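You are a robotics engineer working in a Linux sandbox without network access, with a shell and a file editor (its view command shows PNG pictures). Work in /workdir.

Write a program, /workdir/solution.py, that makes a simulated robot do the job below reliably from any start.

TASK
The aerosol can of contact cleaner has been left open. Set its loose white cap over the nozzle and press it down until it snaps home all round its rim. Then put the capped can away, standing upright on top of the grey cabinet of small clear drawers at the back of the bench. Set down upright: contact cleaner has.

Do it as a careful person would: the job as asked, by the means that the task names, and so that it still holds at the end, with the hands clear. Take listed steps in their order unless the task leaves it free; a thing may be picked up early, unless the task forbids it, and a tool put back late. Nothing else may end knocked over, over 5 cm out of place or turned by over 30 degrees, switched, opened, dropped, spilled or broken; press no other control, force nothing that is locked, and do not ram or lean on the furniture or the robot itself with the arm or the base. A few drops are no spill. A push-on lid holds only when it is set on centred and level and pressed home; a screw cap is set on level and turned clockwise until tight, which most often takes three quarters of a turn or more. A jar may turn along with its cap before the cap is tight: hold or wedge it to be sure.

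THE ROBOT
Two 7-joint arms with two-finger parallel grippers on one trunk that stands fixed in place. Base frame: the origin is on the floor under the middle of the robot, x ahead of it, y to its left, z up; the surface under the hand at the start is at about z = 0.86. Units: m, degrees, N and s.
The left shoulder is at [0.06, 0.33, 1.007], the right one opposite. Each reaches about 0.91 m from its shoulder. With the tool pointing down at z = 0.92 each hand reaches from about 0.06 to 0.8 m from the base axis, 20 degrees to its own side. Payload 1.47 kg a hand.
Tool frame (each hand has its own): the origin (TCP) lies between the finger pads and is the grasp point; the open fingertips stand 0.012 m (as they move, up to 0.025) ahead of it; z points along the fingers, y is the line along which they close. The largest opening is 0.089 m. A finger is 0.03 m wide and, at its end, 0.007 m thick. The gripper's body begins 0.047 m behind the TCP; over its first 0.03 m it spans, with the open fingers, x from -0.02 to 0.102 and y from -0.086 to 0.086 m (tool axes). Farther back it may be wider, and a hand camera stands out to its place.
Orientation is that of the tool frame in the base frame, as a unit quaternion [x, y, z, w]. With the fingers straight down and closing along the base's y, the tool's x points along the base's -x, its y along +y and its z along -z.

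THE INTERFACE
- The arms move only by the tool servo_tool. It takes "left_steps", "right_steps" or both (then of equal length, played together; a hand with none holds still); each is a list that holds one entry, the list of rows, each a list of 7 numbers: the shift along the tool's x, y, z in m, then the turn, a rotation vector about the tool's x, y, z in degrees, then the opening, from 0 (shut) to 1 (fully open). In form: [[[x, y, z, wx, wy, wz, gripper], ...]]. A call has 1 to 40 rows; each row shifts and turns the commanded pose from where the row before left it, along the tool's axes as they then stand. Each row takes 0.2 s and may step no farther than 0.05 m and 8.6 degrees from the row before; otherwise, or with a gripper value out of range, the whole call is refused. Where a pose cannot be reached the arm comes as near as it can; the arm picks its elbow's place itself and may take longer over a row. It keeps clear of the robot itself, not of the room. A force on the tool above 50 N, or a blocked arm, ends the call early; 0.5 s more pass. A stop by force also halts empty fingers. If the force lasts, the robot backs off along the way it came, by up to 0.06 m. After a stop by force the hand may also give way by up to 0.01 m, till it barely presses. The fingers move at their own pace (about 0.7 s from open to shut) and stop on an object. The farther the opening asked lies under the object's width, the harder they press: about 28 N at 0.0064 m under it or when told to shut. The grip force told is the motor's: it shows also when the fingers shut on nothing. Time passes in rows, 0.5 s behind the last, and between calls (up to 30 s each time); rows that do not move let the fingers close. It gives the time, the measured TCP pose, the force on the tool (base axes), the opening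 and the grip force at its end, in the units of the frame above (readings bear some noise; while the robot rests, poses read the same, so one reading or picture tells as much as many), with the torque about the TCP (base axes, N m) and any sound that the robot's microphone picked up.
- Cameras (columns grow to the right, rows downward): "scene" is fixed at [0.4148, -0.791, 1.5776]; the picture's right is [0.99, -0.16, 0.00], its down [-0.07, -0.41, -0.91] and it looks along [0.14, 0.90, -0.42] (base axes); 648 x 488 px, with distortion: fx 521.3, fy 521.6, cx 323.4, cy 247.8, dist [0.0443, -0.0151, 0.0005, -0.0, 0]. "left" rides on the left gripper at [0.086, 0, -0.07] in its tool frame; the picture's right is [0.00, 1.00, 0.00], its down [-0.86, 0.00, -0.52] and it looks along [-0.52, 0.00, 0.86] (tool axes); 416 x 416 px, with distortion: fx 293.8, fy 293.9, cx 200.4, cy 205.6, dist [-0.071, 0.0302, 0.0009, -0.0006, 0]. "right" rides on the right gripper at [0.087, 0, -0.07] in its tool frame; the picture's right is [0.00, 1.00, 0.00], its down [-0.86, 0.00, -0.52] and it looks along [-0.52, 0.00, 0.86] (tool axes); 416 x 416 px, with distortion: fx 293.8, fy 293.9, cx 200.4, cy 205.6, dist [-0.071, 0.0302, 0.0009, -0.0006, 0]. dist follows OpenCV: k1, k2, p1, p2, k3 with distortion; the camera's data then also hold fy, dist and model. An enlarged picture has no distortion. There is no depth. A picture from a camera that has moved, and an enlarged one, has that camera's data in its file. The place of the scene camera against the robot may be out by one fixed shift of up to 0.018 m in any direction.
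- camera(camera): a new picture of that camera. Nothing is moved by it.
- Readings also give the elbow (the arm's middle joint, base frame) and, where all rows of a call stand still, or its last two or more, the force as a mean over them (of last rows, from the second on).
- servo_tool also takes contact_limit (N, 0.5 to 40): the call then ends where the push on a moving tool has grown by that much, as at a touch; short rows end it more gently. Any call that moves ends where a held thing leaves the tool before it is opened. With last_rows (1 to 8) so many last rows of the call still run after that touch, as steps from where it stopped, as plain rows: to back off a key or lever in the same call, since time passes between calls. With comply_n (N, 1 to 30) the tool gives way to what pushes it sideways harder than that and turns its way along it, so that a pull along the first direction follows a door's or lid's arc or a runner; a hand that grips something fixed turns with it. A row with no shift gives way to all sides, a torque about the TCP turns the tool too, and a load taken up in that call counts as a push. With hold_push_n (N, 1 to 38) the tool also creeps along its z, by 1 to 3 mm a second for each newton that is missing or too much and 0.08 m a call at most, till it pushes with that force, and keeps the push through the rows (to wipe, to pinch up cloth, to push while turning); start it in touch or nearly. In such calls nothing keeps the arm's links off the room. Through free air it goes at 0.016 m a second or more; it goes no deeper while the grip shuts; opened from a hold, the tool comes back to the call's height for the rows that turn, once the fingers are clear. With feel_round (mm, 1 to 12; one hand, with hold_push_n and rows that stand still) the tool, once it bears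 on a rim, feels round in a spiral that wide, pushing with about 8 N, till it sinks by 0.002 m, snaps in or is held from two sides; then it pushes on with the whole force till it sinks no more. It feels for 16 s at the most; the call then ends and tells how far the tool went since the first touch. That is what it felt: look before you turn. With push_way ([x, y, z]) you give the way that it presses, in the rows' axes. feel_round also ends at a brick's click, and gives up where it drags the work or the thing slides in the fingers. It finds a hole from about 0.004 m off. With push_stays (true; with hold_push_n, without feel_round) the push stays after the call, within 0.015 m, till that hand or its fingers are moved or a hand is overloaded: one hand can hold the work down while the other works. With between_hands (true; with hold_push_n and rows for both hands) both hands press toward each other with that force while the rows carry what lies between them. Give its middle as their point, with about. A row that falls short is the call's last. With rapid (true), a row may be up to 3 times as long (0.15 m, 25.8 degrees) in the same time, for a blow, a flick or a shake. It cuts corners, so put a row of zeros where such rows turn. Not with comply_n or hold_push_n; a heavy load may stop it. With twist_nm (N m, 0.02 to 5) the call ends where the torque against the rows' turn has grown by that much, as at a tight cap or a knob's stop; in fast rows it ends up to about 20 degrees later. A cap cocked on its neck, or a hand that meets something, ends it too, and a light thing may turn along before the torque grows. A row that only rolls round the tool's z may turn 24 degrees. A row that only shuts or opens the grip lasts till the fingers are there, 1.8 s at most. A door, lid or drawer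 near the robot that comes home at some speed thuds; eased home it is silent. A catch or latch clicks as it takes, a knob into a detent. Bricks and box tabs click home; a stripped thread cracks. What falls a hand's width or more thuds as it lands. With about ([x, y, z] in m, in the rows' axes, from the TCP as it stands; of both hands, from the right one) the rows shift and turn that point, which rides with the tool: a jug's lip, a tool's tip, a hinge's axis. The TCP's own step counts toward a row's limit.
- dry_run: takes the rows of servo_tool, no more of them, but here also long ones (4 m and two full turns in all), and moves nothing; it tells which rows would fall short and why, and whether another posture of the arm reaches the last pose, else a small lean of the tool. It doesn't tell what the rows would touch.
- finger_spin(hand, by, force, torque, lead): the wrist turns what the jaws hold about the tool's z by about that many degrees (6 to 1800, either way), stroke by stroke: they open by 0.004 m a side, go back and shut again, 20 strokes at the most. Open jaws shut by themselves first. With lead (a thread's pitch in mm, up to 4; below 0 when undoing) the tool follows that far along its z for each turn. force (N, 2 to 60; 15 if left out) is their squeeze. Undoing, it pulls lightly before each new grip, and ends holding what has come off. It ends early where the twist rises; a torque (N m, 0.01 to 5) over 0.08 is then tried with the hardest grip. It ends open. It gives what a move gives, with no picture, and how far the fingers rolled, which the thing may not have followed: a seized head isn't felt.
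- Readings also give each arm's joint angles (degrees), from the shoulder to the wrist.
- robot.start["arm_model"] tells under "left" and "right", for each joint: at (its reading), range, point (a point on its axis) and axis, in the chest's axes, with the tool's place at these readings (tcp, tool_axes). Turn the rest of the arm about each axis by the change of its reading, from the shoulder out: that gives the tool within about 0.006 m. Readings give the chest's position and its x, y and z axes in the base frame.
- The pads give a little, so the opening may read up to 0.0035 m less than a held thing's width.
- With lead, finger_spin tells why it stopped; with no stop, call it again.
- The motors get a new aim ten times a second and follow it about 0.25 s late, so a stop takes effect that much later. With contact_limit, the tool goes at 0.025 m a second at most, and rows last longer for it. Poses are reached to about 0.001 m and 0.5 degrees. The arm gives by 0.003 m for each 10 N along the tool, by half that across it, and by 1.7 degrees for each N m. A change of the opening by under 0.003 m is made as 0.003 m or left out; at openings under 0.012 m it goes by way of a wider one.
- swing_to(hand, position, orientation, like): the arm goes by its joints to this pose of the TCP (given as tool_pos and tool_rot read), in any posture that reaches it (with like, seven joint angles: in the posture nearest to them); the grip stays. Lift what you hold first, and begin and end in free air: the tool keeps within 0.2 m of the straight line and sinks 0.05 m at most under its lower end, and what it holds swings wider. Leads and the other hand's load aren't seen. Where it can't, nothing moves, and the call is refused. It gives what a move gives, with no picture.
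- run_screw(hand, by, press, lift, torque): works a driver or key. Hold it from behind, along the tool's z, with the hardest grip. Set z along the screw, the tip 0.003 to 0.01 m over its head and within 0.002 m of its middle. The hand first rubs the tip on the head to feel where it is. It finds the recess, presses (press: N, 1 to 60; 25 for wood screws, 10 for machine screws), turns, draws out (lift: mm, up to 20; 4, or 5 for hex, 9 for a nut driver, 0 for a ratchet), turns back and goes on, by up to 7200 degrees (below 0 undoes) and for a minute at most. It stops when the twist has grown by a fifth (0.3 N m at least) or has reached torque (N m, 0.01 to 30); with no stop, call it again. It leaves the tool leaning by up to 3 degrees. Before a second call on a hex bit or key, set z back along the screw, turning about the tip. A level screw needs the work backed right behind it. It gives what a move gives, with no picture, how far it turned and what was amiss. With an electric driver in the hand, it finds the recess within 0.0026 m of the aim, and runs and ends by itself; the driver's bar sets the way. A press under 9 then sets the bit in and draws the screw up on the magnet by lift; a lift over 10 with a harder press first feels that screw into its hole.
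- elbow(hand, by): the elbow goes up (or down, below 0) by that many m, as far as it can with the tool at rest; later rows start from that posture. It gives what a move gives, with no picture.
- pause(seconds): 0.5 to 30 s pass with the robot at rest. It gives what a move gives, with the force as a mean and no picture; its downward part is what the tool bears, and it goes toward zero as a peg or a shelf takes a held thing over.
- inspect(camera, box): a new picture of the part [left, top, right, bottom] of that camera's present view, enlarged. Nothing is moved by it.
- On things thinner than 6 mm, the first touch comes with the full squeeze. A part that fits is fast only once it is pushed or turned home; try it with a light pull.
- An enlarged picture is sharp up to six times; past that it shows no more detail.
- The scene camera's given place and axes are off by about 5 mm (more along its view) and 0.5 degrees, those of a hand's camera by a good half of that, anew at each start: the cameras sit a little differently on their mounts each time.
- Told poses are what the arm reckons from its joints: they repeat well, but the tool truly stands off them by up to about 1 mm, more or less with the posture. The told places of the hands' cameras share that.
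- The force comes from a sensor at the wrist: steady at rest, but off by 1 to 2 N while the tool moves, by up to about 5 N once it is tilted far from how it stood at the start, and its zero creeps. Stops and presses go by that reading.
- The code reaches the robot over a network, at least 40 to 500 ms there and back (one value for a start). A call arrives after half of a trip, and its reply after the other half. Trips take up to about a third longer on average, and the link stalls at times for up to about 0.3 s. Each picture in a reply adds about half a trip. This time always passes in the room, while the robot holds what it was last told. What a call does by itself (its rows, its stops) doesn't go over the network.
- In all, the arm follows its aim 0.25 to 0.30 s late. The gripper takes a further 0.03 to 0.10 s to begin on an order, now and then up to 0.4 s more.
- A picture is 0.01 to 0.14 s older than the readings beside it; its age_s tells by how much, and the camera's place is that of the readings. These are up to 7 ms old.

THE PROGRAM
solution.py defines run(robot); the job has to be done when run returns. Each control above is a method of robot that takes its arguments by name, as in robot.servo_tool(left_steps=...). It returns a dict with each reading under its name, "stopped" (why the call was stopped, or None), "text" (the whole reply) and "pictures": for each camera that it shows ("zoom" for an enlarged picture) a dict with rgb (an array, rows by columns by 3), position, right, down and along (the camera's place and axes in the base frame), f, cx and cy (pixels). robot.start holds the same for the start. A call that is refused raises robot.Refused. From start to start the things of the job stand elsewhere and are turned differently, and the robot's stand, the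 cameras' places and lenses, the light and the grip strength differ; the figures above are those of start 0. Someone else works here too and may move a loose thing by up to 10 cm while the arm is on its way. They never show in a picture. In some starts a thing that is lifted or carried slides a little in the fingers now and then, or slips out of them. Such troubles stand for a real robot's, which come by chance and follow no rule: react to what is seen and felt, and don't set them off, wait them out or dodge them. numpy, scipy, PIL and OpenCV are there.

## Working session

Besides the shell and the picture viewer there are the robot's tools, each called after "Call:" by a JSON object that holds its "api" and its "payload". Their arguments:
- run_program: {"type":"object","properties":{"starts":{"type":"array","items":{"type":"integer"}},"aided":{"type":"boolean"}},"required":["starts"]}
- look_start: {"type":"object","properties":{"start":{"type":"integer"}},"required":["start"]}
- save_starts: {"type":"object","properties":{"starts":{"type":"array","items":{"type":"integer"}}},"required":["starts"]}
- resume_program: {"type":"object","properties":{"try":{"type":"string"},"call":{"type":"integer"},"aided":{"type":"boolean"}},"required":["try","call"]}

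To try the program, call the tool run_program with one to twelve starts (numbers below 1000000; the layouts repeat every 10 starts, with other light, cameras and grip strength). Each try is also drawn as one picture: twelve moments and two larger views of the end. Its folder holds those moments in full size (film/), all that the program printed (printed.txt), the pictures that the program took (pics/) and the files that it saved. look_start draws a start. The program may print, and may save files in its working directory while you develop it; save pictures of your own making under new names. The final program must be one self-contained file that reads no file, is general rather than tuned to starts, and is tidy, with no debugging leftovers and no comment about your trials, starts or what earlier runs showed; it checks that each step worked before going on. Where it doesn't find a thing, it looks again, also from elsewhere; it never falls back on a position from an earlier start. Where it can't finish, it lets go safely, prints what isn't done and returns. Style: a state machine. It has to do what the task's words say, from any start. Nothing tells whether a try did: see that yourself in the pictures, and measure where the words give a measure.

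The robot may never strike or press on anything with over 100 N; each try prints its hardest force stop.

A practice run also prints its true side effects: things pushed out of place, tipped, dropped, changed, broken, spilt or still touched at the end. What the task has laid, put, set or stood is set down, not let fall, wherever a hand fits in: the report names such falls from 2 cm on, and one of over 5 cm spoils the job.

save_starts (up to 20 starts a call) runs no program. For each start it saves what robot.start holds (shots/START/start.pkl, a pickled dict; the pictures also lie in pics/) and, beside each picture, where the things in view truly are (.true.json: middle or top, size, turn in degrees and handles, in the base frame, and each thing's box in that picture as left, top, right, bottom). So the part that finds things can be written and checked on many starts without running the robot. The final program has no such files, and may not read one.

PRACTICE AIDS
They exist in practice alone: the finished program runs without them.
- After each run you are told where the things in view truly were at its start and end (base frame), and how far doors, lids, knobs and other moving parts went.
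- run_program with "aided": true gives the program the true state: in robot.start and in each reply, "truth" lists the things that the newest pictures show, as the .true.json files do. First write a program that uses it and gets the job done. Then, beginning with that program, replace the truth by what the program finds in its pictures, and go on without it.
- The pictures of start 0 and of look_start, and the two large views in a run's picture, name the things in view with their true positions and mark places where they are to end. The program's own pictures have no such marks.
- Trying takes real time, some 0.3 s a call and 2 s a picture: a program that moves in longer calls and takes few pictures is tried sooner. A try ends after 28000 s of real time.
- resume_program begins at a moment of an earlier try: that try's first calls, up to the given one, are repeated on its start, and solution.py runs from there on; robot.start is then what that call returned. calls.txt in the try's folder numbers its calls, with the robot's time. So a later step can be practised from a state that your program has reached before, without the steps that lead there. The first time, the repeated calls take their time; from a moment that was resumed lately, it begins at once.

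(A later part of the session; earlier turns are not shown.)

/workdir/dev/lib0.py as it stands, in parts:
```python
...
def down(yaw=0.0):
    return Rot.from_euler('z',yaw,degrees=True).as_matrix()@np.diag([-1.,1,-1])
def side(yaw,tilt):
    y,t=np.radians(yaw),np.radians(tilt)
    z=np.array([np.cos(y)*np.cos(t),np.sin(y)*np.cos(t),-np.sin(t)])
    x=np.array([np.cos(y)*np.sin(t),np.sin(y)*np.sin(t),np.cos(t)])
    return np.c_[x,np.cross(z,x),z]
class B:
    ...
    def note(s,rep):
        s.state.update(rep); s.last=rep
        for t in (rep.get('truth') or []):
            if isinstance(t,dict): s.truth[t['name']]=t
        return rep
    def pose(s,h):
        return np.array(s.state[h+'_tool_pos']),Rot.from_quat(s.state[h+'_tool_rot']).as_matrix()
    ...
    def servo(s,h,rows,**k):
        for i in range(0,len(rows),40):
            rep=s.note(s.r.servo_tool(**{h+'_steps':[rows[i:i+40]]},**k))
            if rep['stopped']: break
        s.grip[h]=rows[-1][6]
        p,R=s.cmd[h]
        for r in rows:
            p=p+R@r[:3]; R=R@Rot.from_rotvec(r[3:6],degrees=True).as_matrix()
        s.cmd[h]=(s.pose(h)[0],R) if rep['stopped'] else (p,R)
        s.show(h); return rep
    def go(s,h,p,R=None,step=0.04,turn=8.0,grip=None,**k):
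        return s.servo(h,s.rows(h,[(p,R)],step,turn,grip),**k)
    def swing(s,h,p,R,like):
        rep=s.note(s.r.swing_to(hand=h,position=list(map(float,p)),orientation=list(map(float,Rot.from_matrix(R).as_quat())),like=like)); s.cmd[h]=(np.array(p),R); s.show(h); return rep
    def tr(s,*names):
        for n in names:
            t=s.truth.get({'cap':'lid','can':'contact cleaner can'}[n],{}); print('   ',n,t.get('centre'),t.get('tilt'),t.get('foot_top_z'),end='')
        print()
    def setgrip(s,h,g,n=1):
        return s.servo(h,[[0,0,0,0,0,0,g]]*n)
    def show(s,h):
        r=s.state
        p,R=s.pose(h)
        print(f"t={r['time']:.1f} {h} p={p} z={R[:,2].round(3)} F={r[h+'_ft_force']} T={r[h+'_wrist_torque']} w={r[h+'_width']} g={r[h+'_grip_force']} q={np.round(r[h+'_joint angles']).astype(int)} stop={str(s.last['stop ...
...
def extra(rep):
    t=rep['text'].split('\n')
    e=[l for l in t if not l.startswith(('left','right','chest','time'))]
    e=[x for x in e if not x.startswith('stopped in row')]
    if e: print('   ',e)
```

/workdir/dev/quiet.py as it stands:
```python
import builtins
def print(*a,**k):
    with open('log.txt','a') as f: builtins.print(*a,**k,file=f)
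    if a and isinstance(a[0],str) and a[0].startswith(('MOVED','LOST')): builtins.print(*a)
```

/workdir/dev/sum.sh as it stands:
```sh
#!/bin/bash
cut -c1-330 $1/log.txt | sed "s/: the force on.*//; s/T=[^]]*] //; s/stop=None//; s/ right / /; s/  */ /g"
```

View /workdir/view/a.png

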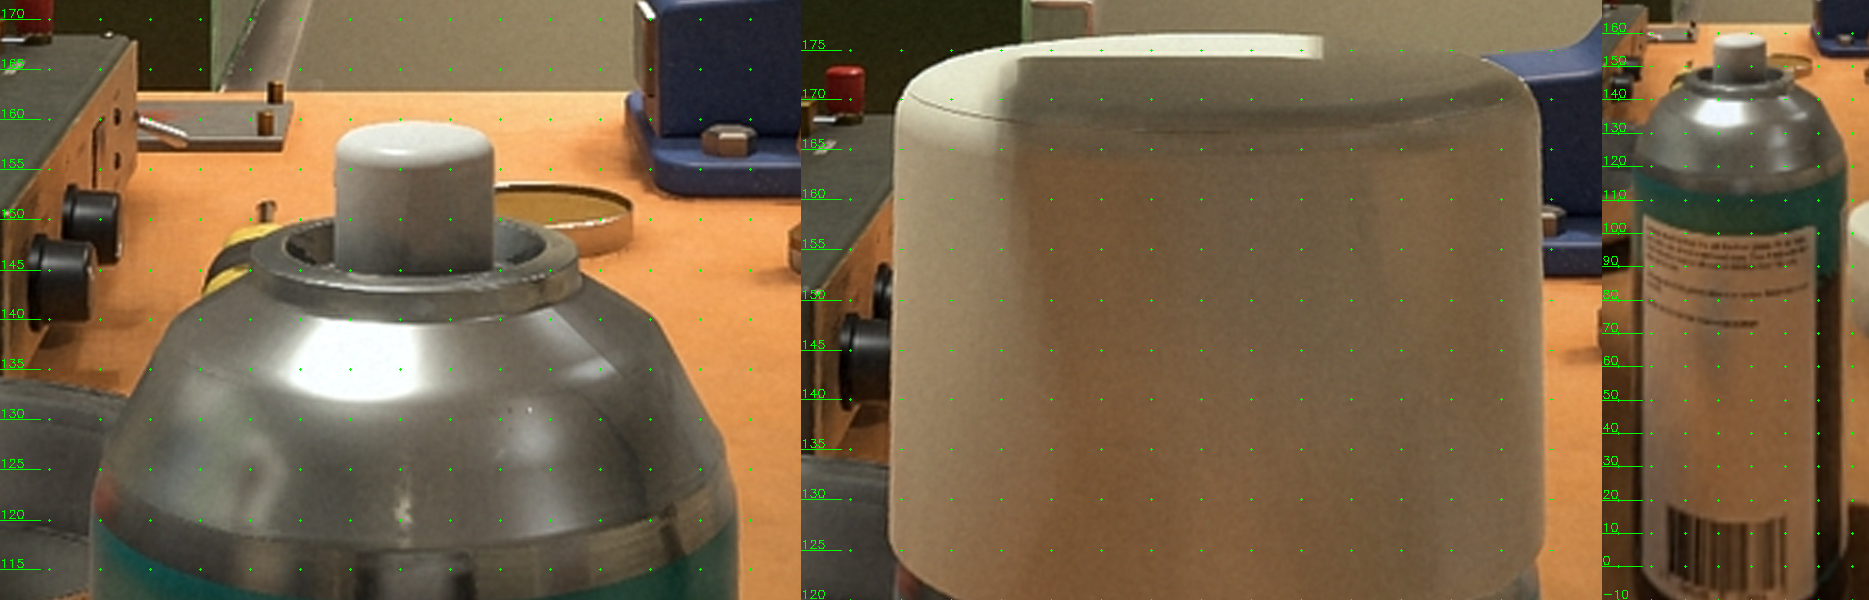

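```bash
cd /workdir/dev; cat > e6.py <<'EOF'
def pitched(deg,yaw=0): return Rot.from_euler('z',yaw,degrees=True).as_matrix()@Rot.from_euler('y',-deg,degrees=True).as_matrix()@down(0)
def run(robot):
    b=B(robot); H='right'
    CAN='contact cleaner can'
    cab=np.array(b.truth['small parts cabinet top']['top'])
    pos=lambda n:np.array(b.truth[n]['centre'])
    def pic(name,c=H):
        b.pic(c,name); b.tr('cap','can')
        d=pickle.load(open(f'p{b.n:02d}_{name}.pkl','rb')); d['truth']=dict(b.truth); pickle.dump(d,open(f'p{b.n:02d}_{name}.pkl','wb'))
    def lost(what):
        print('LOST',what); pic('lost','scene'); p=b.pose(H)[0]; b.swing(H,[0.28,-0.16,1.32],pitched(-10),[38,0,0,60,0,120,-142]); pic('lost'); pic('lost','left')
    b.swing('left',[0.27,0.36,1.30],down(0),[-8,-30,0,90,0,120,-170]) if b.pose('left')[0][1]<0.3 else None
    b.swing(H,[0.28,-0.16,1.32],pitched(-10),[38,0,0,60,0,120,-142]); pic('surveyA')
    b.go(H,[0.28,0.10,1.26],pitched(-10)); pic('surveyB')
    cap=np.array([0.29,cab[1]-0.175,0.883])
    b.go(H,[cap[0],cap[1],1.10],down(-110)); pic('capA'); cap=pos('lid')
    b.go(H,[cap[0],cap[1],1.10],down(0)); pic('capB'); cap=pos('lid')
    for i in range(3):
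        b.go(H,[cap[0],cap[1],1.08],down(0))
        b.go(H,[cap[0],cap[1],0.97],down(0)); pic('capC')
        if np.linalg.norm(pos('lid')-cap)<0.003: break
        print('MOVED cap',cap,pos('lid')); b.go(H,[cap[0],cap[1],1.08]); cap=pos('lid')
    b.go(H,[cap[0],cap[1],0.888],step=0.005,contact_limit=5); pic('capD')
    if np.linalg.norm(pos('lid')-cap)>0.003: print('MOVED cap late',cap,pos('lid')); return
    extra(b.setgrip(H,0.66)); pic('capheld')
    extra(b.go(H,[cap[0],cap[1],1.13])); pic('caplift')
    can=pos(CAN)
    extra(b.go(H,[can[0],can[1],1.14],down(-90))); pic('canA')
    if b.state[H+'_grip_force']<3: return lost('cap')
    for i in range(3):
        can=pos(CAN)
        extra(b.go(H,[can[0],can[1],1.14],down(0))); pic('canB')
        extra(b.go(H,[can[0],can[1],1.075],down(0))); pic('canC')
        if np.linalg.norm(pos(CAN)-can)<0.003: break
        print('MOVED can',can,pos(CAN))
    if b.state[H+'_grip_force']<3: return lost('cap')
    extra(b.go(H,[can[0],can[1],0.99],step=0.004,contact_limit=4))
    extra(b.setgrip(H,1.0))
    b.go(H,[can[0],can[1],1.14]); pic('seated')
    if np.linalg.norm(pos(CAN)-can)>0.003: print('MOVED can before press'); return
    b.go(H,[can[0],can[1],1.075],grip=0.0); b.setgrip(H,0.0)
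    extra(b.go(H,[can[0],can[1],1.04],step=0.004,contact_limit=4))
    extra(b.go(H,b.cmd[H][0]-[0,0,0.015],step=0.0015))
    b.go(H,[can[0],can[1],1.14]); b.setgrip(H,1.0); pic('pressed')
    b.go(H,[can[0],can[1],1.22])
    b.swing(H,[0.45,-0.10,1.36],side(75,5),[10,-20,0,110,90,60,-90])
    b.go(H,[0.56,-0.02,1.36],side(30,5)); pic('cabA')
    b.go(H,[0.58,-0.18,1.36],side(35,5)); pic('cabB')
    for i in range(3):
        can=pos(CAN)
        d=can[:2]-[0.06,-0.33]; yaw=np.degrees(np.arctan2(d[1],d[0]))+np.interp(np.linalg.norm(d),[0.3,0.5],[65,50]); R=side(yaw,5)
        u=np.array([np.cos(np.radians(yaw)),np.sin(np.radians(yaw)),0]); g=np.array([can[0],can[1],0.945])
        w=d-0.33*u[:2]
        b.swing(H,g-0.12*u+[0,0,0.24],R,[float(np.degrees(np.arctan2(w[1],w[0]))),0,0,140,80,85,-135]); pic('sideA')
        b.go(H,g-0.12*u,R); pic('sideB')
        if np.linalg.norm(pos(CAN)-can)<0.003: break
        print('MOVED can late',can,pos(CAN)); b.go(H,g-0.12*u+[0,0,0.24],R)
    b.go(H,g,step=0.005,contact_limit=4); pic('sideC'); extra(b.setgrip(H,0.0,3)); pic('canheld')
    extra(b.go(H,g+[0,0,0.34],step=0.03)); pic('canlift')
    tgt=np.array([0.842,min(cab[1]-0.07,0.0),1.245]); R=side(35,5); u=np.array([np.cos(np.radians(35)),np.sin(np.radians(35)),0])
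    if b.state[H+'_width']>0.05: extra(b.go(H,tgt-0.16*u+[0,0,0.04],side(42,5),step=0.03,turn=5)); pic('canfront')
    if b.state[H+'_width']<0.05: return lost('can')
    extra(b.go(H,tgt+[0,0,0.035],R,step=0.02)); pic('canover')
    extra(b.go(H,tgt-[0,0,0.02],R,step=0.003,contact_limit=3)); pic('candown')
    extra(b.setgrip(H,1.0,3))
    b.go(H,b.cmd[H][0]-0.14*u,R,step=0.02); pic('done')
    b.go(H,[0.45,-0.15,1.36],side(70,-40))
EOF
cat quiet.py lib0.py e6.py > ../solution.py
```

```text
(no output)
```

Call:
{"api": "run_program", "payload": {"starts": [27,30,31,32,33,34,35,36], "aided": true}}

```text
start 27: the program ran to its end; ended at 34 s after 24 calls; force stops 0; side effects: none; picture: runs/008_start27/film.png
truly, at the start (base frame, m): contact cleaner can middle [0.257, 0.133, 0.941], turned 84.0 degrees; small parts cabinet top top [0.864, 0.105, 1.16], turned -90.0 degrees; input valve middle [0.535, -0.38, 0.954], turned -90.0 degrees; driver valve middle [0.535, -0.435, 0.96], turned -90.0 degrees; output valve middle [0.535, -0.49, 0.969], turned -90.0 degrees; input selector middle [0.475, -0.37, 0.891], turned to -55.0 degrees (shut -55.0, open 55.0); volume knob middle [0.475, -0.435, 0.891], turned to -135.0 degrees (shut -135.0, open 135.0); flat screwdriver middle [0.425, -0.48, 0.875], turned -87.0 degrees; felt oil applicator middle [0.23, -0.51, 0.886], turned -90.0 degrees; screw dish middle [0.485, -0.17, 0.881], turned -90.0 degrees; tin of oiled felt middle [0.33, -0.555, 0.866], turned -90.0 degrees; lid middle [0.29, -0.07, 0.883], turned -90.0 degrees; valve amplifier middle [0.579, -0.48, 0.924], turned -90.0 degrees; red terminal thumb nut middle [0.52, -0.605, 0.935], turned -90.0 degrees; dummy load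 middle [0.542, -0.59, 0.928], turned -90.0 degrees
truly, at the end (base frame, m): contact cleaner can middle [0.257, 0.133, 0.941], turned 84.0 degrees; small parts cabinet top top [0.864, 0.105, 1.16], turned -90.0 degrees; lid middle [0.291, -0.078, 0.883], turned -89.0 degrees
truly, parts that move: input selector turns from -55 (shut) to 55 (open) degrees: -55 at the start, -55 to -55 on the way, -55 at the end; volume knob turns from -135 (shut) to 135 (open) degrees: -135 at the start, -135 to -135 on the way, -135 at the end; joint yoke turns from -40 (shut) to 40 (open) degrees: 2.2 at the start, 2.2 to 2.2 on the way, 2.2 at the end; test key slides from 0 (shut) to 2 (open) mm: -0 at the start, -0 to -0 on the way, -0 at the end; outer nylon roller turns from 0 (shut) to 360 (open) degrees: 0 at the start, 0 to 0 on the way, 0 at the end
LOST cap

start 30: the program ran to its end; ended at 35 s after 24 calls; force stops 0; side effects: none; picture: runs/008_start30/film.png
truly, at the start (base frame, m): contact cleaner can middle [0.374, 0.024, 0.941], turned 51.0 degrees; small parts cabinet top top [0.864, 0.055, 1.16], turned -90.0 degrees
truly, at the end (base frame, m): contact cleaner can middle [0.374, 0.024, 0.941], turned 51.0 degrees; small parts cabinet top top [0.864, 0.055, 1.16], turned -90.0 degrees; lid middle [0.291, -0.127, 0.883], turned -89.0 degrees
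truly, parts that move: joint yoke turns from -40 (shut) to 40 (open) degrees: 2.2 at the start, 2.2 to 2.2 on the way, 2.2 at the end; test key slides from 0 (shut) to 2 (open) mm: -0 at the start, -0 to -0 on the way, -0 at the end; input selector turns from -55 (shut) to 55 (open) degrees: -55 at the start, -55 to -55 on the way, -55 at the end; volume knob turns from -135 (shut) to 135 (open) degrees: -135 at the start, -135 to -135 on the way, -135 at the end; outer nylon roller turns from 0 (shut) to 360 (open) degrees: 0 at the start, 0 to 0 on the way, 0 at the end
LOST cap

start 31: the program ran to its end; ended at 28 s after 24 calls; force stops 0; side effects: none; picture: runs/008_start31/film.png
truly, at the start (base frame, m): contact cleaner can middle [0.249, 0.077, 0.941], turned -129.0 degrees; small parts cabinet top top [0.864, 0.105, 1.16], turned -90.0 degrees
truly, at the end (base frame, m): contact cleaner can middle [0.249, 0.077, 0.941], turned -129.0 degrees; small parts cabinet top top [0.864, 0.105, 1.16], turned -90.0 degrees; lid middle [0.292, -0.078, 0.883], turned -88.0 degrees
truly, parts that move: joint yoke turns from -40 (shut) to 40 (open) degrees: 2.2 at the start, 2.2 to 2.2 on the way, 2.2 at the end; input selector turns from -55 (shut) to 55 (open) degrees: -55 at the start, -55 to -55 on the way, -55 at the end; test key slides from 0 (shut) to 2 (open) mm: -0 at the start, -0 to -0 on the way, -0 at the end; outer nylon roller turns from 0 (shut) to 360 (open) degrees: 0 at the start, 0 to 0 on the way, 0 at the end
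LOST cap

start 32: the program ran to its end; ended at 31 s after 24 calls; force stops 0; side effects: none; picture: runs/008_start32/film.png
truly, at the start (base frame, m): contact cleaner can middle [0.218, 0.051, 0.941], turned -70.0 degrees; small parts cabinet top top [0.864, 0.055, 1.16], turned -90.0 degrees
truly, at the end (base frame, m): contact cleaner can middle [0.218, 0.051, 0.941], turned -70.0 degrees; small parts cabinet top top [0.864, 0.055, 1.16], turned -90.0 degrees; lid middle [0.292, -0.127, 0.883], turned -89.0 degrees
truly, parts that move: joint yoke turns from -40 (shut) to 40 (open) degrees: 2.2 at the start, 2.2 to 2.2 on the way, 2.2 at the end; test key slides from 0 (shut) to 2 (open) mm: -0 at the start, -0 to -0 on the way, -0 at the end; input selector turns from -55 (shut) to 55 (open) degrees: -55 at the start, -55 to -55 on the way, -55 at the end; volume knob turns from -135 (shut) to 135 (open) degrees: -135 at the start, -135 to -135 on the way, -135 at the end; outer nylon roller turns from 0 (shut) to 360 (open) degrees: 0 at the start, 0 to 0 on the way, 0 at the end
LOST cap

start 33: the program ran to its end; ended at 33 s after 23 calls; force stops 0; side effects: none; picture: runs/008_start33/film.png
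truly, at the start (base frame, m): contact cleaner can middle [0.394, 0.059, 0.941], turned -10.0 degrees; small parts cabinet top top [0.864, 0.055, 1.16], turned -90.0 degrees; drive pulley middle [0.45, 0.285, 0.867], turned -90.0 degrees; brass gear middle [0.48, 0.34, 0.866], turned -90.0 degrees; sponge middle [0.46, 0.48, 0.876]; nylon pinion middle [0.51, 0.275, 0.866], turned -90.0 degrees; stripped tape transport middle [0.465, 0.2, 0.868], turned -87.0 degrees
truly, at the end (base frame, m): contact cleaner can middle [0.394, 0.059, 0.941], turned -10.0 degrees; small parts cabinet top top [0.864, 0.055, 1.16], turned -90.0 degrees; drive pulley middle [0.45, 0.285, 0.867], turned -90.0 degrees; brass gear middle [0.48, 0.34, 0.866], turned -90.0 degrees; sponge middle [0.46, 0.48, 0.876]; nylon pinion middle [0.51, 0.275, 0.866], turned -90.0 degrees; stripped tape transport middle [0.465, 0.2, 0.868], turned -87.0 degrees; lid middle [0.291, -0.124, 0.883], turned -90.0 degrees
truly, parts that move: joint yoke turns from -40 (shut) to 40 (open) degrees: 2.2 at the start, 2.2 to 2.2 on the way, 2.2 at the end; test key slides from 0 (shut) to 2 (open) mm: -0 at the start, -0 to -0 on the way, -0 at the end; input selector turns from -55 (shut) to 55 (open) degrees: -55 at the start, -55 to -55 on the way, -55 at the end; outer nylon roller turns from 0 (shut) to 360 (open) degrees: 0 at the start, 0 to 0 on the way, 0 at the end
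LOST cap

start 34: the program ran to its end; ended at 27 s after 23 calls; force stops 0; side effects: none; picture: runs/008_start34/film.png
truly, at the start (base frame, m): contact cleaner can middle [0.192, -0.016, 0.941], turned 11.0 degrees; small parts cabinet top top [0.864, 0.005, 1.16], turned -90.0 degrees; sponge middle [0.46, 0.43, 0.876]; drive pulley middle [0.45, 0.235, 0.867], turned -90.0 degrees; brass gear middle [0.48, 0.29, 0.866], turned -90.0 degrees; nylon pinion middle [0.51, 0.225, 0.866], turned -90.0 degrees; stripped tape transport middle [0.465, 0.15, 0.868], turned -87.0 degrees; bath lid middle [0.518, 0.66, 0.992], turned to -0.0 degrees (shut 0.0, open 100.0)
truly, at the end (base frame, m): contact cleaner can middle [0.192, -0.016, 0.941], turned 11.0 degrees; small parts cabinet top top [0.864, 0.005, 1.16], turned -90.0 degrees; sponge middle [0.46, 0.43, 0.876]; drive pulley middle [0.45, 0.235, 0.867], turned -90.0 degrees; brass gear middle [0.48, 0.29, 0.866], turned -90.0 degrees; nylon pinion middle [0.51, 0.225, 0.866], turned -90.0 degrees; stripped tape transport middle [0.465, 0.15, 0.868], turned -87.0 degrees; lid middle [0.291, -0.175, 0.883], turned -89.0 degrees; bath lid middle [0.518, 0.66, 0.992], turned to -0.0 degrees (shut 0.0, open 100.0)
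truly, parts that move: bath lid turns from 0 (shut) to 100 (open) degrees: -0 at the start, -0 to -0 on the way, -0 at the end; joint yoke turns from -40 (shut) to 40 (open) degrees: 2.2 at the start, 2.2 to 2.2 on the way, 2.2 at the end; input selector turns from -55 (shut) to 55 (open) degrees: -55 at the start, -55 to -55 on the way, -55 at the end; outer nylon roller turns from 0 (shut) to 360 (open) degrees: 0 at the start, 0 to 0 on the way, 0 at the end
LOST cap

start 35: the program ran to its end; ended at 27 s after 24 calls; force stops 0; side effects: none; picture: runs/008_start35/film.png
truly, at the start (base frame, m): contact cleaner can middle [0.379, 0.041, 0.941], turned 22.0 degrees; small parts cabinet top top [0.864, 0.055, 1.16], turned -90.0 degrees
truly, at the end (base frame, m): contact cleaner can middle [0.379, 0.041, 0.941], turned 22.0 degrees; small parts cabinet top top [0.864, 0.055, 1.16], turned -90.0 degrees; lid middle [0.291, -0.127, 0.883], turned -89.0 degrees
truly, parts that move: joint yoke turns from -40 (shut) to 40 (open) degrees: 2.2 at the start, 2.2 to 2.2 on the way, 2.2 at the end; test key slides from 0 (shut) to 2 (open) mm: -0 at the start, -0 to -0 on the way, -0 at the end; input selector turns from -55 (shut) to 55 (open) degrees: -55 at the start, -55 to -55 on the way, -55 at the end; outer nylon roller turns from 0 (shut) to 360 (open) degrees: 0 at the start, 0 to 0 on the way, 0 at the end
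LOST cap

start 36: the program ran to its end; ended at 26 s after 23 calls; force stops 0; side effects: none; picture: runs/008_start36/film.png
truly, at the start (base frame, m): contact cleaner can middle [0.238, -0.008, 0.941], turned 32.0 degrees; small parts cabinet top top [0.864, 0.005, 1.16], turned -90.0 degrees; sponge middle [0.46, 0.43, 0.876]; drive pulley middle [0.45, 0.235, 0.867], turned -90.0 degrees; brass gear middle [0.48, 0.29, 0.866], turned -90.0 degrees; nylon pinion middle [0.51, 0.225, 0.866], turned -90.0 degrees; stripped tape transport middle [0.465, 0.15, 0.868], turned -87.0 degrees; bath lid middle [0.518, 0.66, 0.992], turned to -0.0 degrees (shut 0.0, open 100.0)
truly, at the end (base frame, m): contact cleaner can middle [0.238, -0.008, 0.941], turned 32.0 degrees; small parts cabinet top top [0.864, 0.005, 1.16], turned -90.0 degrees; sponge middle [0.46, 0.43, 0.876]; drive pulley middle [0.45, 0.235, 0.867], turned -90.0 degrees; brass gear middle [0.48, 0.29, 0.866], turned -90.0 degrees; nylon pinion middle [0.51, 0.225, 0.866], turned -90.0 degrees; stripped tape transport middle [0.465, 0.15, 0.868], turned -87.0 degrees; lid middle [0.291, -0.18, 0.883], turned -89.0 degrees; bath lid middle [0.518, 0.66, 0.992], turned to -0.0 degrees (shut 0.0, open 100.0)
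truly, parts that move: bath lid turns from 0 (shut) to 100 (open) degrees: -0 at the start, -0 to -0 on the way, -0 at the end; joint yoke turns from -40 (shut) to 40 (open) degrees: 2.2 at the start, 2.2 to 2.2 on the way, 2.2 at the end; input selector turns from -55 (shut) to 55 (open) degrees: -55 at the start, -55 to -55 on the way, -55 at the end; outer nylon roller turns from 0 (shut) to 360 (open) degrees: 0 at the start, 0 to 0 on the way, 0 at the end
LOST cap
```

```bash
cd /workdir; dev/sum.sh runs/008_start30 | head -24; dev/sum.sh runs/008_start35 | sed -n 10,16p
```

```text
t=2.2 left p=[0.2702 0.3603 1.2998] z=[-0.002 -0. -1. ] F=[0.2, 0.1, -0.1] w=0.0887 g=0.1 q=[ 19 -31 -12 85 -8 126 -175] 
t=3.4 p=[ 0.2801 -0.1601 1.3192] z=[-0.175 -0.004 -0.985] F=[-0.3, 0.2, -0.3] w=0.0887 g=0.1 q=[ 53 -8 -17 61 5 135 -140] 
 cap [0.29, -0.12, 0.883] 0 [0.86, 0.905] can [0.374, 0.024, 0.941] 0 [0.86, 1.021]
t=6.4 p=[0.2794 0.0715 1.2655] z=[-0.175 0.002 -0.985] F=[-0.3, -0.1, 0.2] w=0.0887 g=0.0 q=[ 56 28 -2 23 12 134 -117] 
 cap [0.29, -0.12, 0.883] 0 [0.86, 0.905] can [0.374, 0.024, 0.941] 0 [0.86, 1.021]
t=10.6 p=[ 0.2897 -0.1488 1.1054] z=[ 0.004 0.001 -1. ] F=[-0.3, -0.6, -0.4] w=0.0887 g=0.0 q=[ 42 -35 -2 126 -2 90 -30] 
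 cap [0.29, -0.12, 0.883] 0 [0.86, 0.905] can [0.374, 0.024, 0.941] 0 [0.86, 1.021]
t=14.7 p=[ 0.2897 -0.1485 1.1056] z=[-0.002 0.004 -1. ] F=[0.0, 0.0, -0.1] w=0.0887 g=0.1 q=[ 71 -39 -21 125 -13 92 -126] 
 cap [0.29, -0.12, 0.883] 0 [0.86, 0.905] can [0.374, 0.024, 0.941] 0 [0.86, 1.021]
t=16.2 p=[ 0.2897 -0.1488 1.0853] z=[-0.004 0.002 -1. ] F=[0.0, -0.1, 0.0] w=0.0887 g=0.1 q=[ 70 -40 -21 129 -13 89 -126] 
t=17.6 p=[ 0.2893 -0.1491 0.975 ] z=[-0.004 0.002 -1. ] F=[-0.2, 0.1, 0.1] w=0.0887 g=0.2 q=[ 69 -40 -26 147 -17 72 -125] 
 cap [0.29, -0.12, 0.883] 0 [0.86, 0.905] can [0.374, 0.024, 0.941] 0 [0.86, 1.021]
t=21.9 p=[ 0.2902 -0.1482 0.9163] z=[ 0.002 0.006 -1. ] F=[-0.3, -0.5, 1.9] w=0.0887 g=0.2 q=[ 68 -37 -28 155 -19 60 -125] stop=stopped in row 15 (right hand)
 cap [0.29, -0.12, 0.882] 0 [0.86, 0.905] can [0.374, 0.024, 0.941] 0 [0.86, 1.021]
t=23.8 p=[ 0.292 -0.146 0.9223] z=[ 0.006 0.02 -1. ] F=[-0.8, 2.3, 11.1] w=0.0604 g=3.2 q=[ 68 -38 -28 154 -19 60 -126] 
 cap [0.292, -0.125, 0.881] 0 [0.859, 0.904] can [0.374, 0.024, 0.941] 0 [0.86, 1.021]
t=26.3 p=[ 0.2887 -0.1205 1.1298] z=[ 0.004 -0. -1. ] F=[-0.2, -0.2, -0.2] w=0.0588 g=0.1 q=[ 71 -33 -19 118 -10 94 -125] 
 cap [0.291, -0.127, 0.883] 0 [0.86, 0.905] can [0.374, 0.024, 0.941] 0 [0.86, 1.021]
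t=30.0 p=[0.3741 0.0243 1.1399] z=[-0.003 0.006 -1. ] F=[-0.3, 0.3, 0.1] w=0.0588 g=0.0 q=[ 61 1 -13 88 0 92 -42] 
 cap [0.291, -0.127, 0.883] 0 [0.86, 0.905] can [0.374, 0.024, 0.941] 0 [0.86, 1.021]
LOST cap
 cap [0.291, -0.127, 0.883] 0 [0.86, 0.905] can [0.374, 0.024, 0.941] 0 [0.86, 1.021]
t=33.9 p=[ 0.2802 -0.1602 1.3202] z=[-0.173 0.002 -0.985] F=[-0.5, -0.2, 0.2] w=0.0588 g=0.0 q=[ 49 -8 -14 61 6 135 -141] 
 cap [0.291, -0.127, 0.883] 0 [0.86, 0.905] can [0.374, 0.024, 0.941] 0 [0.86, 1.021]
t=13.1 p=[ 0.29 -0.1488 1.0856] z=[-0.004 0.004 -1. ] F=[0.0, -0.3, 0.1] w=0.0889 g=0.1 q=[ 78 -42 -26 128 -17 90 -122] 
t=14.3 p=[ 0.2892 -0.1491 0.975 ] z=[-0.004 0. -1. ] F=[-0.2, -0.2, 0.1] w=0.0889 g=0.1 q=[ 77 -43 -31 147 -22 73 -121] 
 cap [0.29, -0.12, 0.883] 0 [0.86, 0.905] can [0.379, 0.041, 0.941] 0 [0.86, 1.021]
t=17.9 p=[ 0.2899 -0.1482 0.9166] z=[-0.002 0.006 -1. ] F=[-0.2, -0.3, 1.7] w=0.0889 g=0.1 q=[ 76 -40 -36 154 -25 62 -120] stop=stopped in row 15 (right hand)
 cap [0.29, -0.12, 0.883] 0 [0.86, 0.905] can [0.379, 0.041, 0.941] 0 [0.86, 1.021]
t=19.0 p=[ 0.2915 -0.1453 0.9221] z=[ 0.008 0.02 -1. ] F=[-1.0, 2.5, 11.1] w=0.0605 g=3.7 q=[ 76 -41 -36 154 -25 62 -120] 
 cap [0.292, -0.126, 0.881] 0 [0.859, 0.904] can [0.379, 0.041, 0.941] 0 [0.86, 1.021]
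```

```bash
cd /workdir/dev; python3 - <<'EOF'
s=open('lib0.py').read()
s=s.replace("""        s.show(h); return rep
    def go""","""        if np.linalg.norm(s.cmd[h][0]-s.pose(h)[0])>0.004 and np.linalg.norm(s.state[h+'_ft_force'])<6:
            print('MOVED short',s.cmd[h][0],s.pose(h)[0]); extra(rep); s.cmd[h]=s.pose(h)
        s.show(h); return rep
    def go""")
open('lib0.py','w').write(s)
s=open('e6.py').read()
a=s.index("    b.swing('left',[0.27"); e=s.index("    cap=np.array([0.29")
s=s[:a]+"""    b.swing('left',[0.28,0.16,1.32],pitched(-10),[38,0,0,60,0,120,-142]); pic('surveyL','left')
    b.swing(H,[0.28,-0.16,1.32],pitched(-10),[38,0,0,60,0,120,-142]); pic('surveyA')
    b.swing('left',[0.26,0.38,1.26],down(40),[-14,-30,0,90,0,120,-154])
"""+s[e:]
s=s.replace("b.go(H,[cap[0],cap[1],1.10],down(0)); pic('capB')","b.go(H,[cap[0],cap[1],1.10],down(0)); extra(b.note(robot.elbow(hand=H,by=0.1))); b.show(H); pic('capB')")
open('e6.py','w').write(s)
EOF
cat quiet.py lib0.py e6.py > ../solution.py
```

```text
(no output)
```

Call:
{"api": "run_program", "payload": {"starts": [27], "aided": true}}

```text
start 27: the program ran to its end; ended at 86 s after 56 calls; force stops 0; side effects: lubricant can tipped; picture: runs/009_start27/film.png
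truly, at the start (base frame, m): contact cleaner can middle [0.257, 0.133, 0.941], turned 84.0 degrees; small parts cabinet top top [0.864, 0.105, 1.16], turned -90.0 degrees; input valve middle [0.535, -0.38, 0.954], turned -90.0 degrees; driver valve middle [0.535, -0.435, 0.96], turned -90.0 degrees; output valve middle [0.535, -0.49, 0.969], turned -90.0 degrees; input selector middle [0.475, -0.37, 0.891], turned to -55.0 degrees (shut -55.0, open 55.0); volume knob middle [0.475, -0.435, 0.891], turned to -135.0 degrees (shut -135.0, open 135.0); flat screwdriver middle [0.425, -0.48, 0.875], turned -87.0 degrees; felt oil applicator middle [0.23, -0.51, 0.886], turned -90.0 degrees; screw dish middle [0.485, -0.17, 0.881], turned -90.0 degrees; tin of oiled felt middle [0.33, -0.555, 0.866], turned -90.0 degrees; lid middle [0.29, -0.07, 0.883], turned -90.0 degrees; valve amplifier middle [0.579, -0.48, 0.924], turned -90.0 degrees; red terminal thumb nut middle [0.52, -0.605, 0.935], turned -90.0 degrees; dummy load middle [0.542, -0.59, 0.928], turned -90.0 degrees
truly, at the end (base frame, m): contact cleaner can middle [0.395, 0.036, 0.893], turned 55.0 degrees; small parts cabinet top top [0.864, 0.105, 1.16], turned -90.0 degrees; drive pulley middle [0.45, 0.335, 0.867], turned -90.0 degrees
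truly, parts that move: input selector turns from -55 (shut) to 55 (open) degrees: -55 at the start, -55 to -55 on the way, -55 at the end; volume knob turns from -135 (shut) to 135 (open) degrees: -135 at the start, -135 to -135 on the way, -135 at the end; joint yoke turns from -40 (shut) to 40 (open) degrees: 2.2 at the start, 2.2 to 2.2 on the way, 2.2 at the end; test key slides from 0 (shut) to 2 (open) mm: -0 at the start, -0 to -0 on the way, -0 at the end; top right small parts cabinet drawer slides from 0 (shut) to 125 (open) mm: 0 at the start, 0 to 0 on the way, 0 at the end; top third small parts cabinet drawer slides from 0 (shut) to 125 (open) mm: 0 at the start, 0 to 0 on the way, 0 at the end; top second small parts cabinet drawer slides from 0 (shut) to 125 (open) mm: 0 at the start, 0 to 0 on the way, 0 at the end; second right small parts cabinet drawer slides from 0 (shut) to 125 (open) mm: 0 at the start, 0 to 0 on the way, 0 at the end
LOST can
```

```bash
cd /workdir; dev/sum.sh runs/009_start27 | grep -v "^ cap" | sed 's/ z=[^]]*]//' | head -44
```

```text
t=1.2 left p=[0.2805 0.1605 1.32 ] F=[0.4, 0.0, 0.2] w=0.0887 g=0.1 q=[ 48 -8 -13 61 6 135 -141] 
t=8.0 p=[ 0.2798 -0.16 1.3199] F=[0.2, 0.0, -0.1] w=0.0887 g=0.1 q=[ 44 -8 -10 61 6 135 -142] 
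t=10.1 left p=[0.2596 0.3799 1.2595] F=[-0.1, 0.0, 0.1] w=0.0887 g=0.0 q=[ -10 -37 -2 98 -1 119 -152] 
t=13.5 p=[ 0.2899 -0.0699 1.1002] F=[0.0, 0.0, -0.2] w=0.0887 g=0.1 q=[ 30 -26 14 119 6 86 -28] 
t=17.1 p=[ 0.2901 -0.07 1.0997] F=[-0.1, 0.1, -0.1] w=0.0887 g=0.1 q=[ 51 -25 -2 120 -1 86 -131] 
t=18.0 p=[ 0.2902 -0.0699 1.0997] F=[-0.1, 0.2, 0.1] w=0.0887 g=0.0 q=[ 51 -25 -2 120 -1 86 -131] 
t=19.0 p=[ 0.2902 -0.0699 1.0802] F=[0.1, -0.3, -0.3] w=0.0887 g=0.1 q=[ 51 -26 -2 123 -1 82 -131] 
t=20.2 p=[ 0.2896 -0.07 0.97 ] F=[-0.2, 0.0, 0.0] w=0.0887 g=0.1 q=[ 51 -24 -2 140 -1 64 -131] 
t=24.4 p=[ 0.2904 -0.0696 0.8883] F=[0.2, 0.3, -0.1] w=0.0887 g=0.0 q=[ 51 -18 -2 149 -1 49 -131] 
t=25.8 p=[ 0.2905 -0.0696 0.8887] F=[0.1, -0.1, 0.9] w=0.0621 g=11.9 q=[ 51 -18 -2 149 -1 49 -131] 
t=28.0 p=[ 0.2898 -0.0698 1.1299] F=[0.1, 0.2, -0.4] w=0.0621 g=12.0 q=[ 51 -24 -2 113 -1 90 -131] 
t=31.2 p=[0.2565 0.1331 1.1408] F=[0.1, 0.1, -0.1] w=0.0621 g=10.7 q=[ 51 7 18 80 -2 93 -21] 
t=34.4 p=[0.257 0.1334 1.1405] F=[0.1, 0.3, 0.2] w=0.0621 g=10.2 q=[ 46 8 24 79 -3 93 -111] 
t=35.6 p=[0.2566 0.1333 1.0755] F=[-0.5, 0.1, 0.3] w=0.0621 g=10.4 q=[ 45 5 24 93 -2 82 -111] 
t=39.6 p=[0.2573 0.133 1.0188] F=[-0.1, 0.0, 0.7] w=0.0655 g=23.9 q=[ 44 5 24 103 -2 72 -111] stop=stopped in row 16 (right hand)
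t=40.7 p=[0.2574 0.1331 1.0187] F=[0.0, 0.3, 0.0] w=0.0887 g=0.0 q=[ 44 5 24 103 -2 72 -111] 
t=42.1 p=[0.2563 0.1325 1.1395] F=[0.0, 0.2, -0.2] w=0.0887 g=0.1 q=[ 45 8 25 80 -3 93 -111] 
t=43.3 p=[0.2562 0.1329 1.0749] F=[-0.2, 0.0, 0.3] w=0.0 g=16.3 q=[ 44 6 25 93 -2 82 -111] 
t=44.1 p=[0.2565 0.1328 1.0746] F=[0.1, 0.0, -0.1] w=0.0 g=16.4 q=[ 44 5 25 93 -2 82 -111] 
t=45.9 p=[0.2566 0.1334 1.0603] F=[0.0, 0.2, 0.7] w=0.0 g=17.5 q=[ 44 5 25 96 -2 80 -111] stop=stopped in row 6 (right hand)
t=48.5 p=[0.2566 0.1342 1.0586] F=[-1.1, -3.8, 20.4] w=0.0 g=17.7 q=[ 43 5 25 97 -2 78 -111] 
 ['heard: snap']
t=49.8 p=[0.2572 0.1324 1.139 ] F=[0.2, 0.0, -0.3] w=0.0 g=16.4 q=[ 44 8 26 80 -4 93 -111] 
t=51.2 p=[0.2567 0.1327 1.14 ] F=[0.0, 0.0, -0.1] w=0.0887 g=0.1 q=[ 44 8 26 80 -4 93 -111] 
t=52.6 p=[0.2569 0.1329 1.2195] F=[0.3, 0.3, -0.1] w=0.0887 g=0.1 q=[ 49 18 27 53 -9 111 -108] 
t=58.6 p=[ 0.4506 -0.1002 1.3598] F=[-0.1, -0.1, 0.1] w=0.0887 g=0.2 q=[ 114 -42 -66 80 -164 -48 129] 
t=61.7 p=[ 0.5598 -0.0198 1.3598] F=[0.0, 0.5, -0.1] w=0.0887 g=0.1 q=[ 101 38 -120 91 -79 -49 118] 
t=64.3 p=[ 0.5807 -0.1793 1.3595] F=[-0.3, 0.1, 0.1] w=0.0887 g=0.1 q=[ 88 18 -113 93 -81 -61 98] 
t=70.2 p=[0.3114 0.0258 1.1845] F=[0.0, 0.3, -0.1] w=0.0887 g=0.1 q=[ 11 -16 8 129 84 97 -114] 
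t=72.4 p=[0.3111 0.0265 0.9445] F=[0.2, 0.2, 0.0] w=0.0887 g=0.1 q=[ 12 11 9 138 82 87 -149] 
t=78.0 p=[0.2569 0.1336 0.9439] F=[-0.1, -0.1, 0.0] w=0.0887 g=0.1 q=[ 22 13 19 137 97 75 -149] 
t=79.8 p=[0.2566 0.1336 0.9437] F=[-0.2, -0.1, 0.1] w=0.0655 g=24.3 q=[ 22 13 19 137 97 75 -149] 
t=83.2 p=[0.2569 0.1331 1.2843] F=[-0.1, 0.4, 0.0] w=0.0041 g=2.9 q=[ 21 -17 16 116 91 80 -99] stop=stopped in row 12 (right hand): the held thing left the tool; the comm
 ['heard: thud, thud']
LOST can
t=86.0 p=[ 0.2801 -0.1602 1.3202] F=[-0.4, 0.1, 0.0] w=0.0 g=18.0 q=[ 46 -8 -12 60 6 135 -141] 
```

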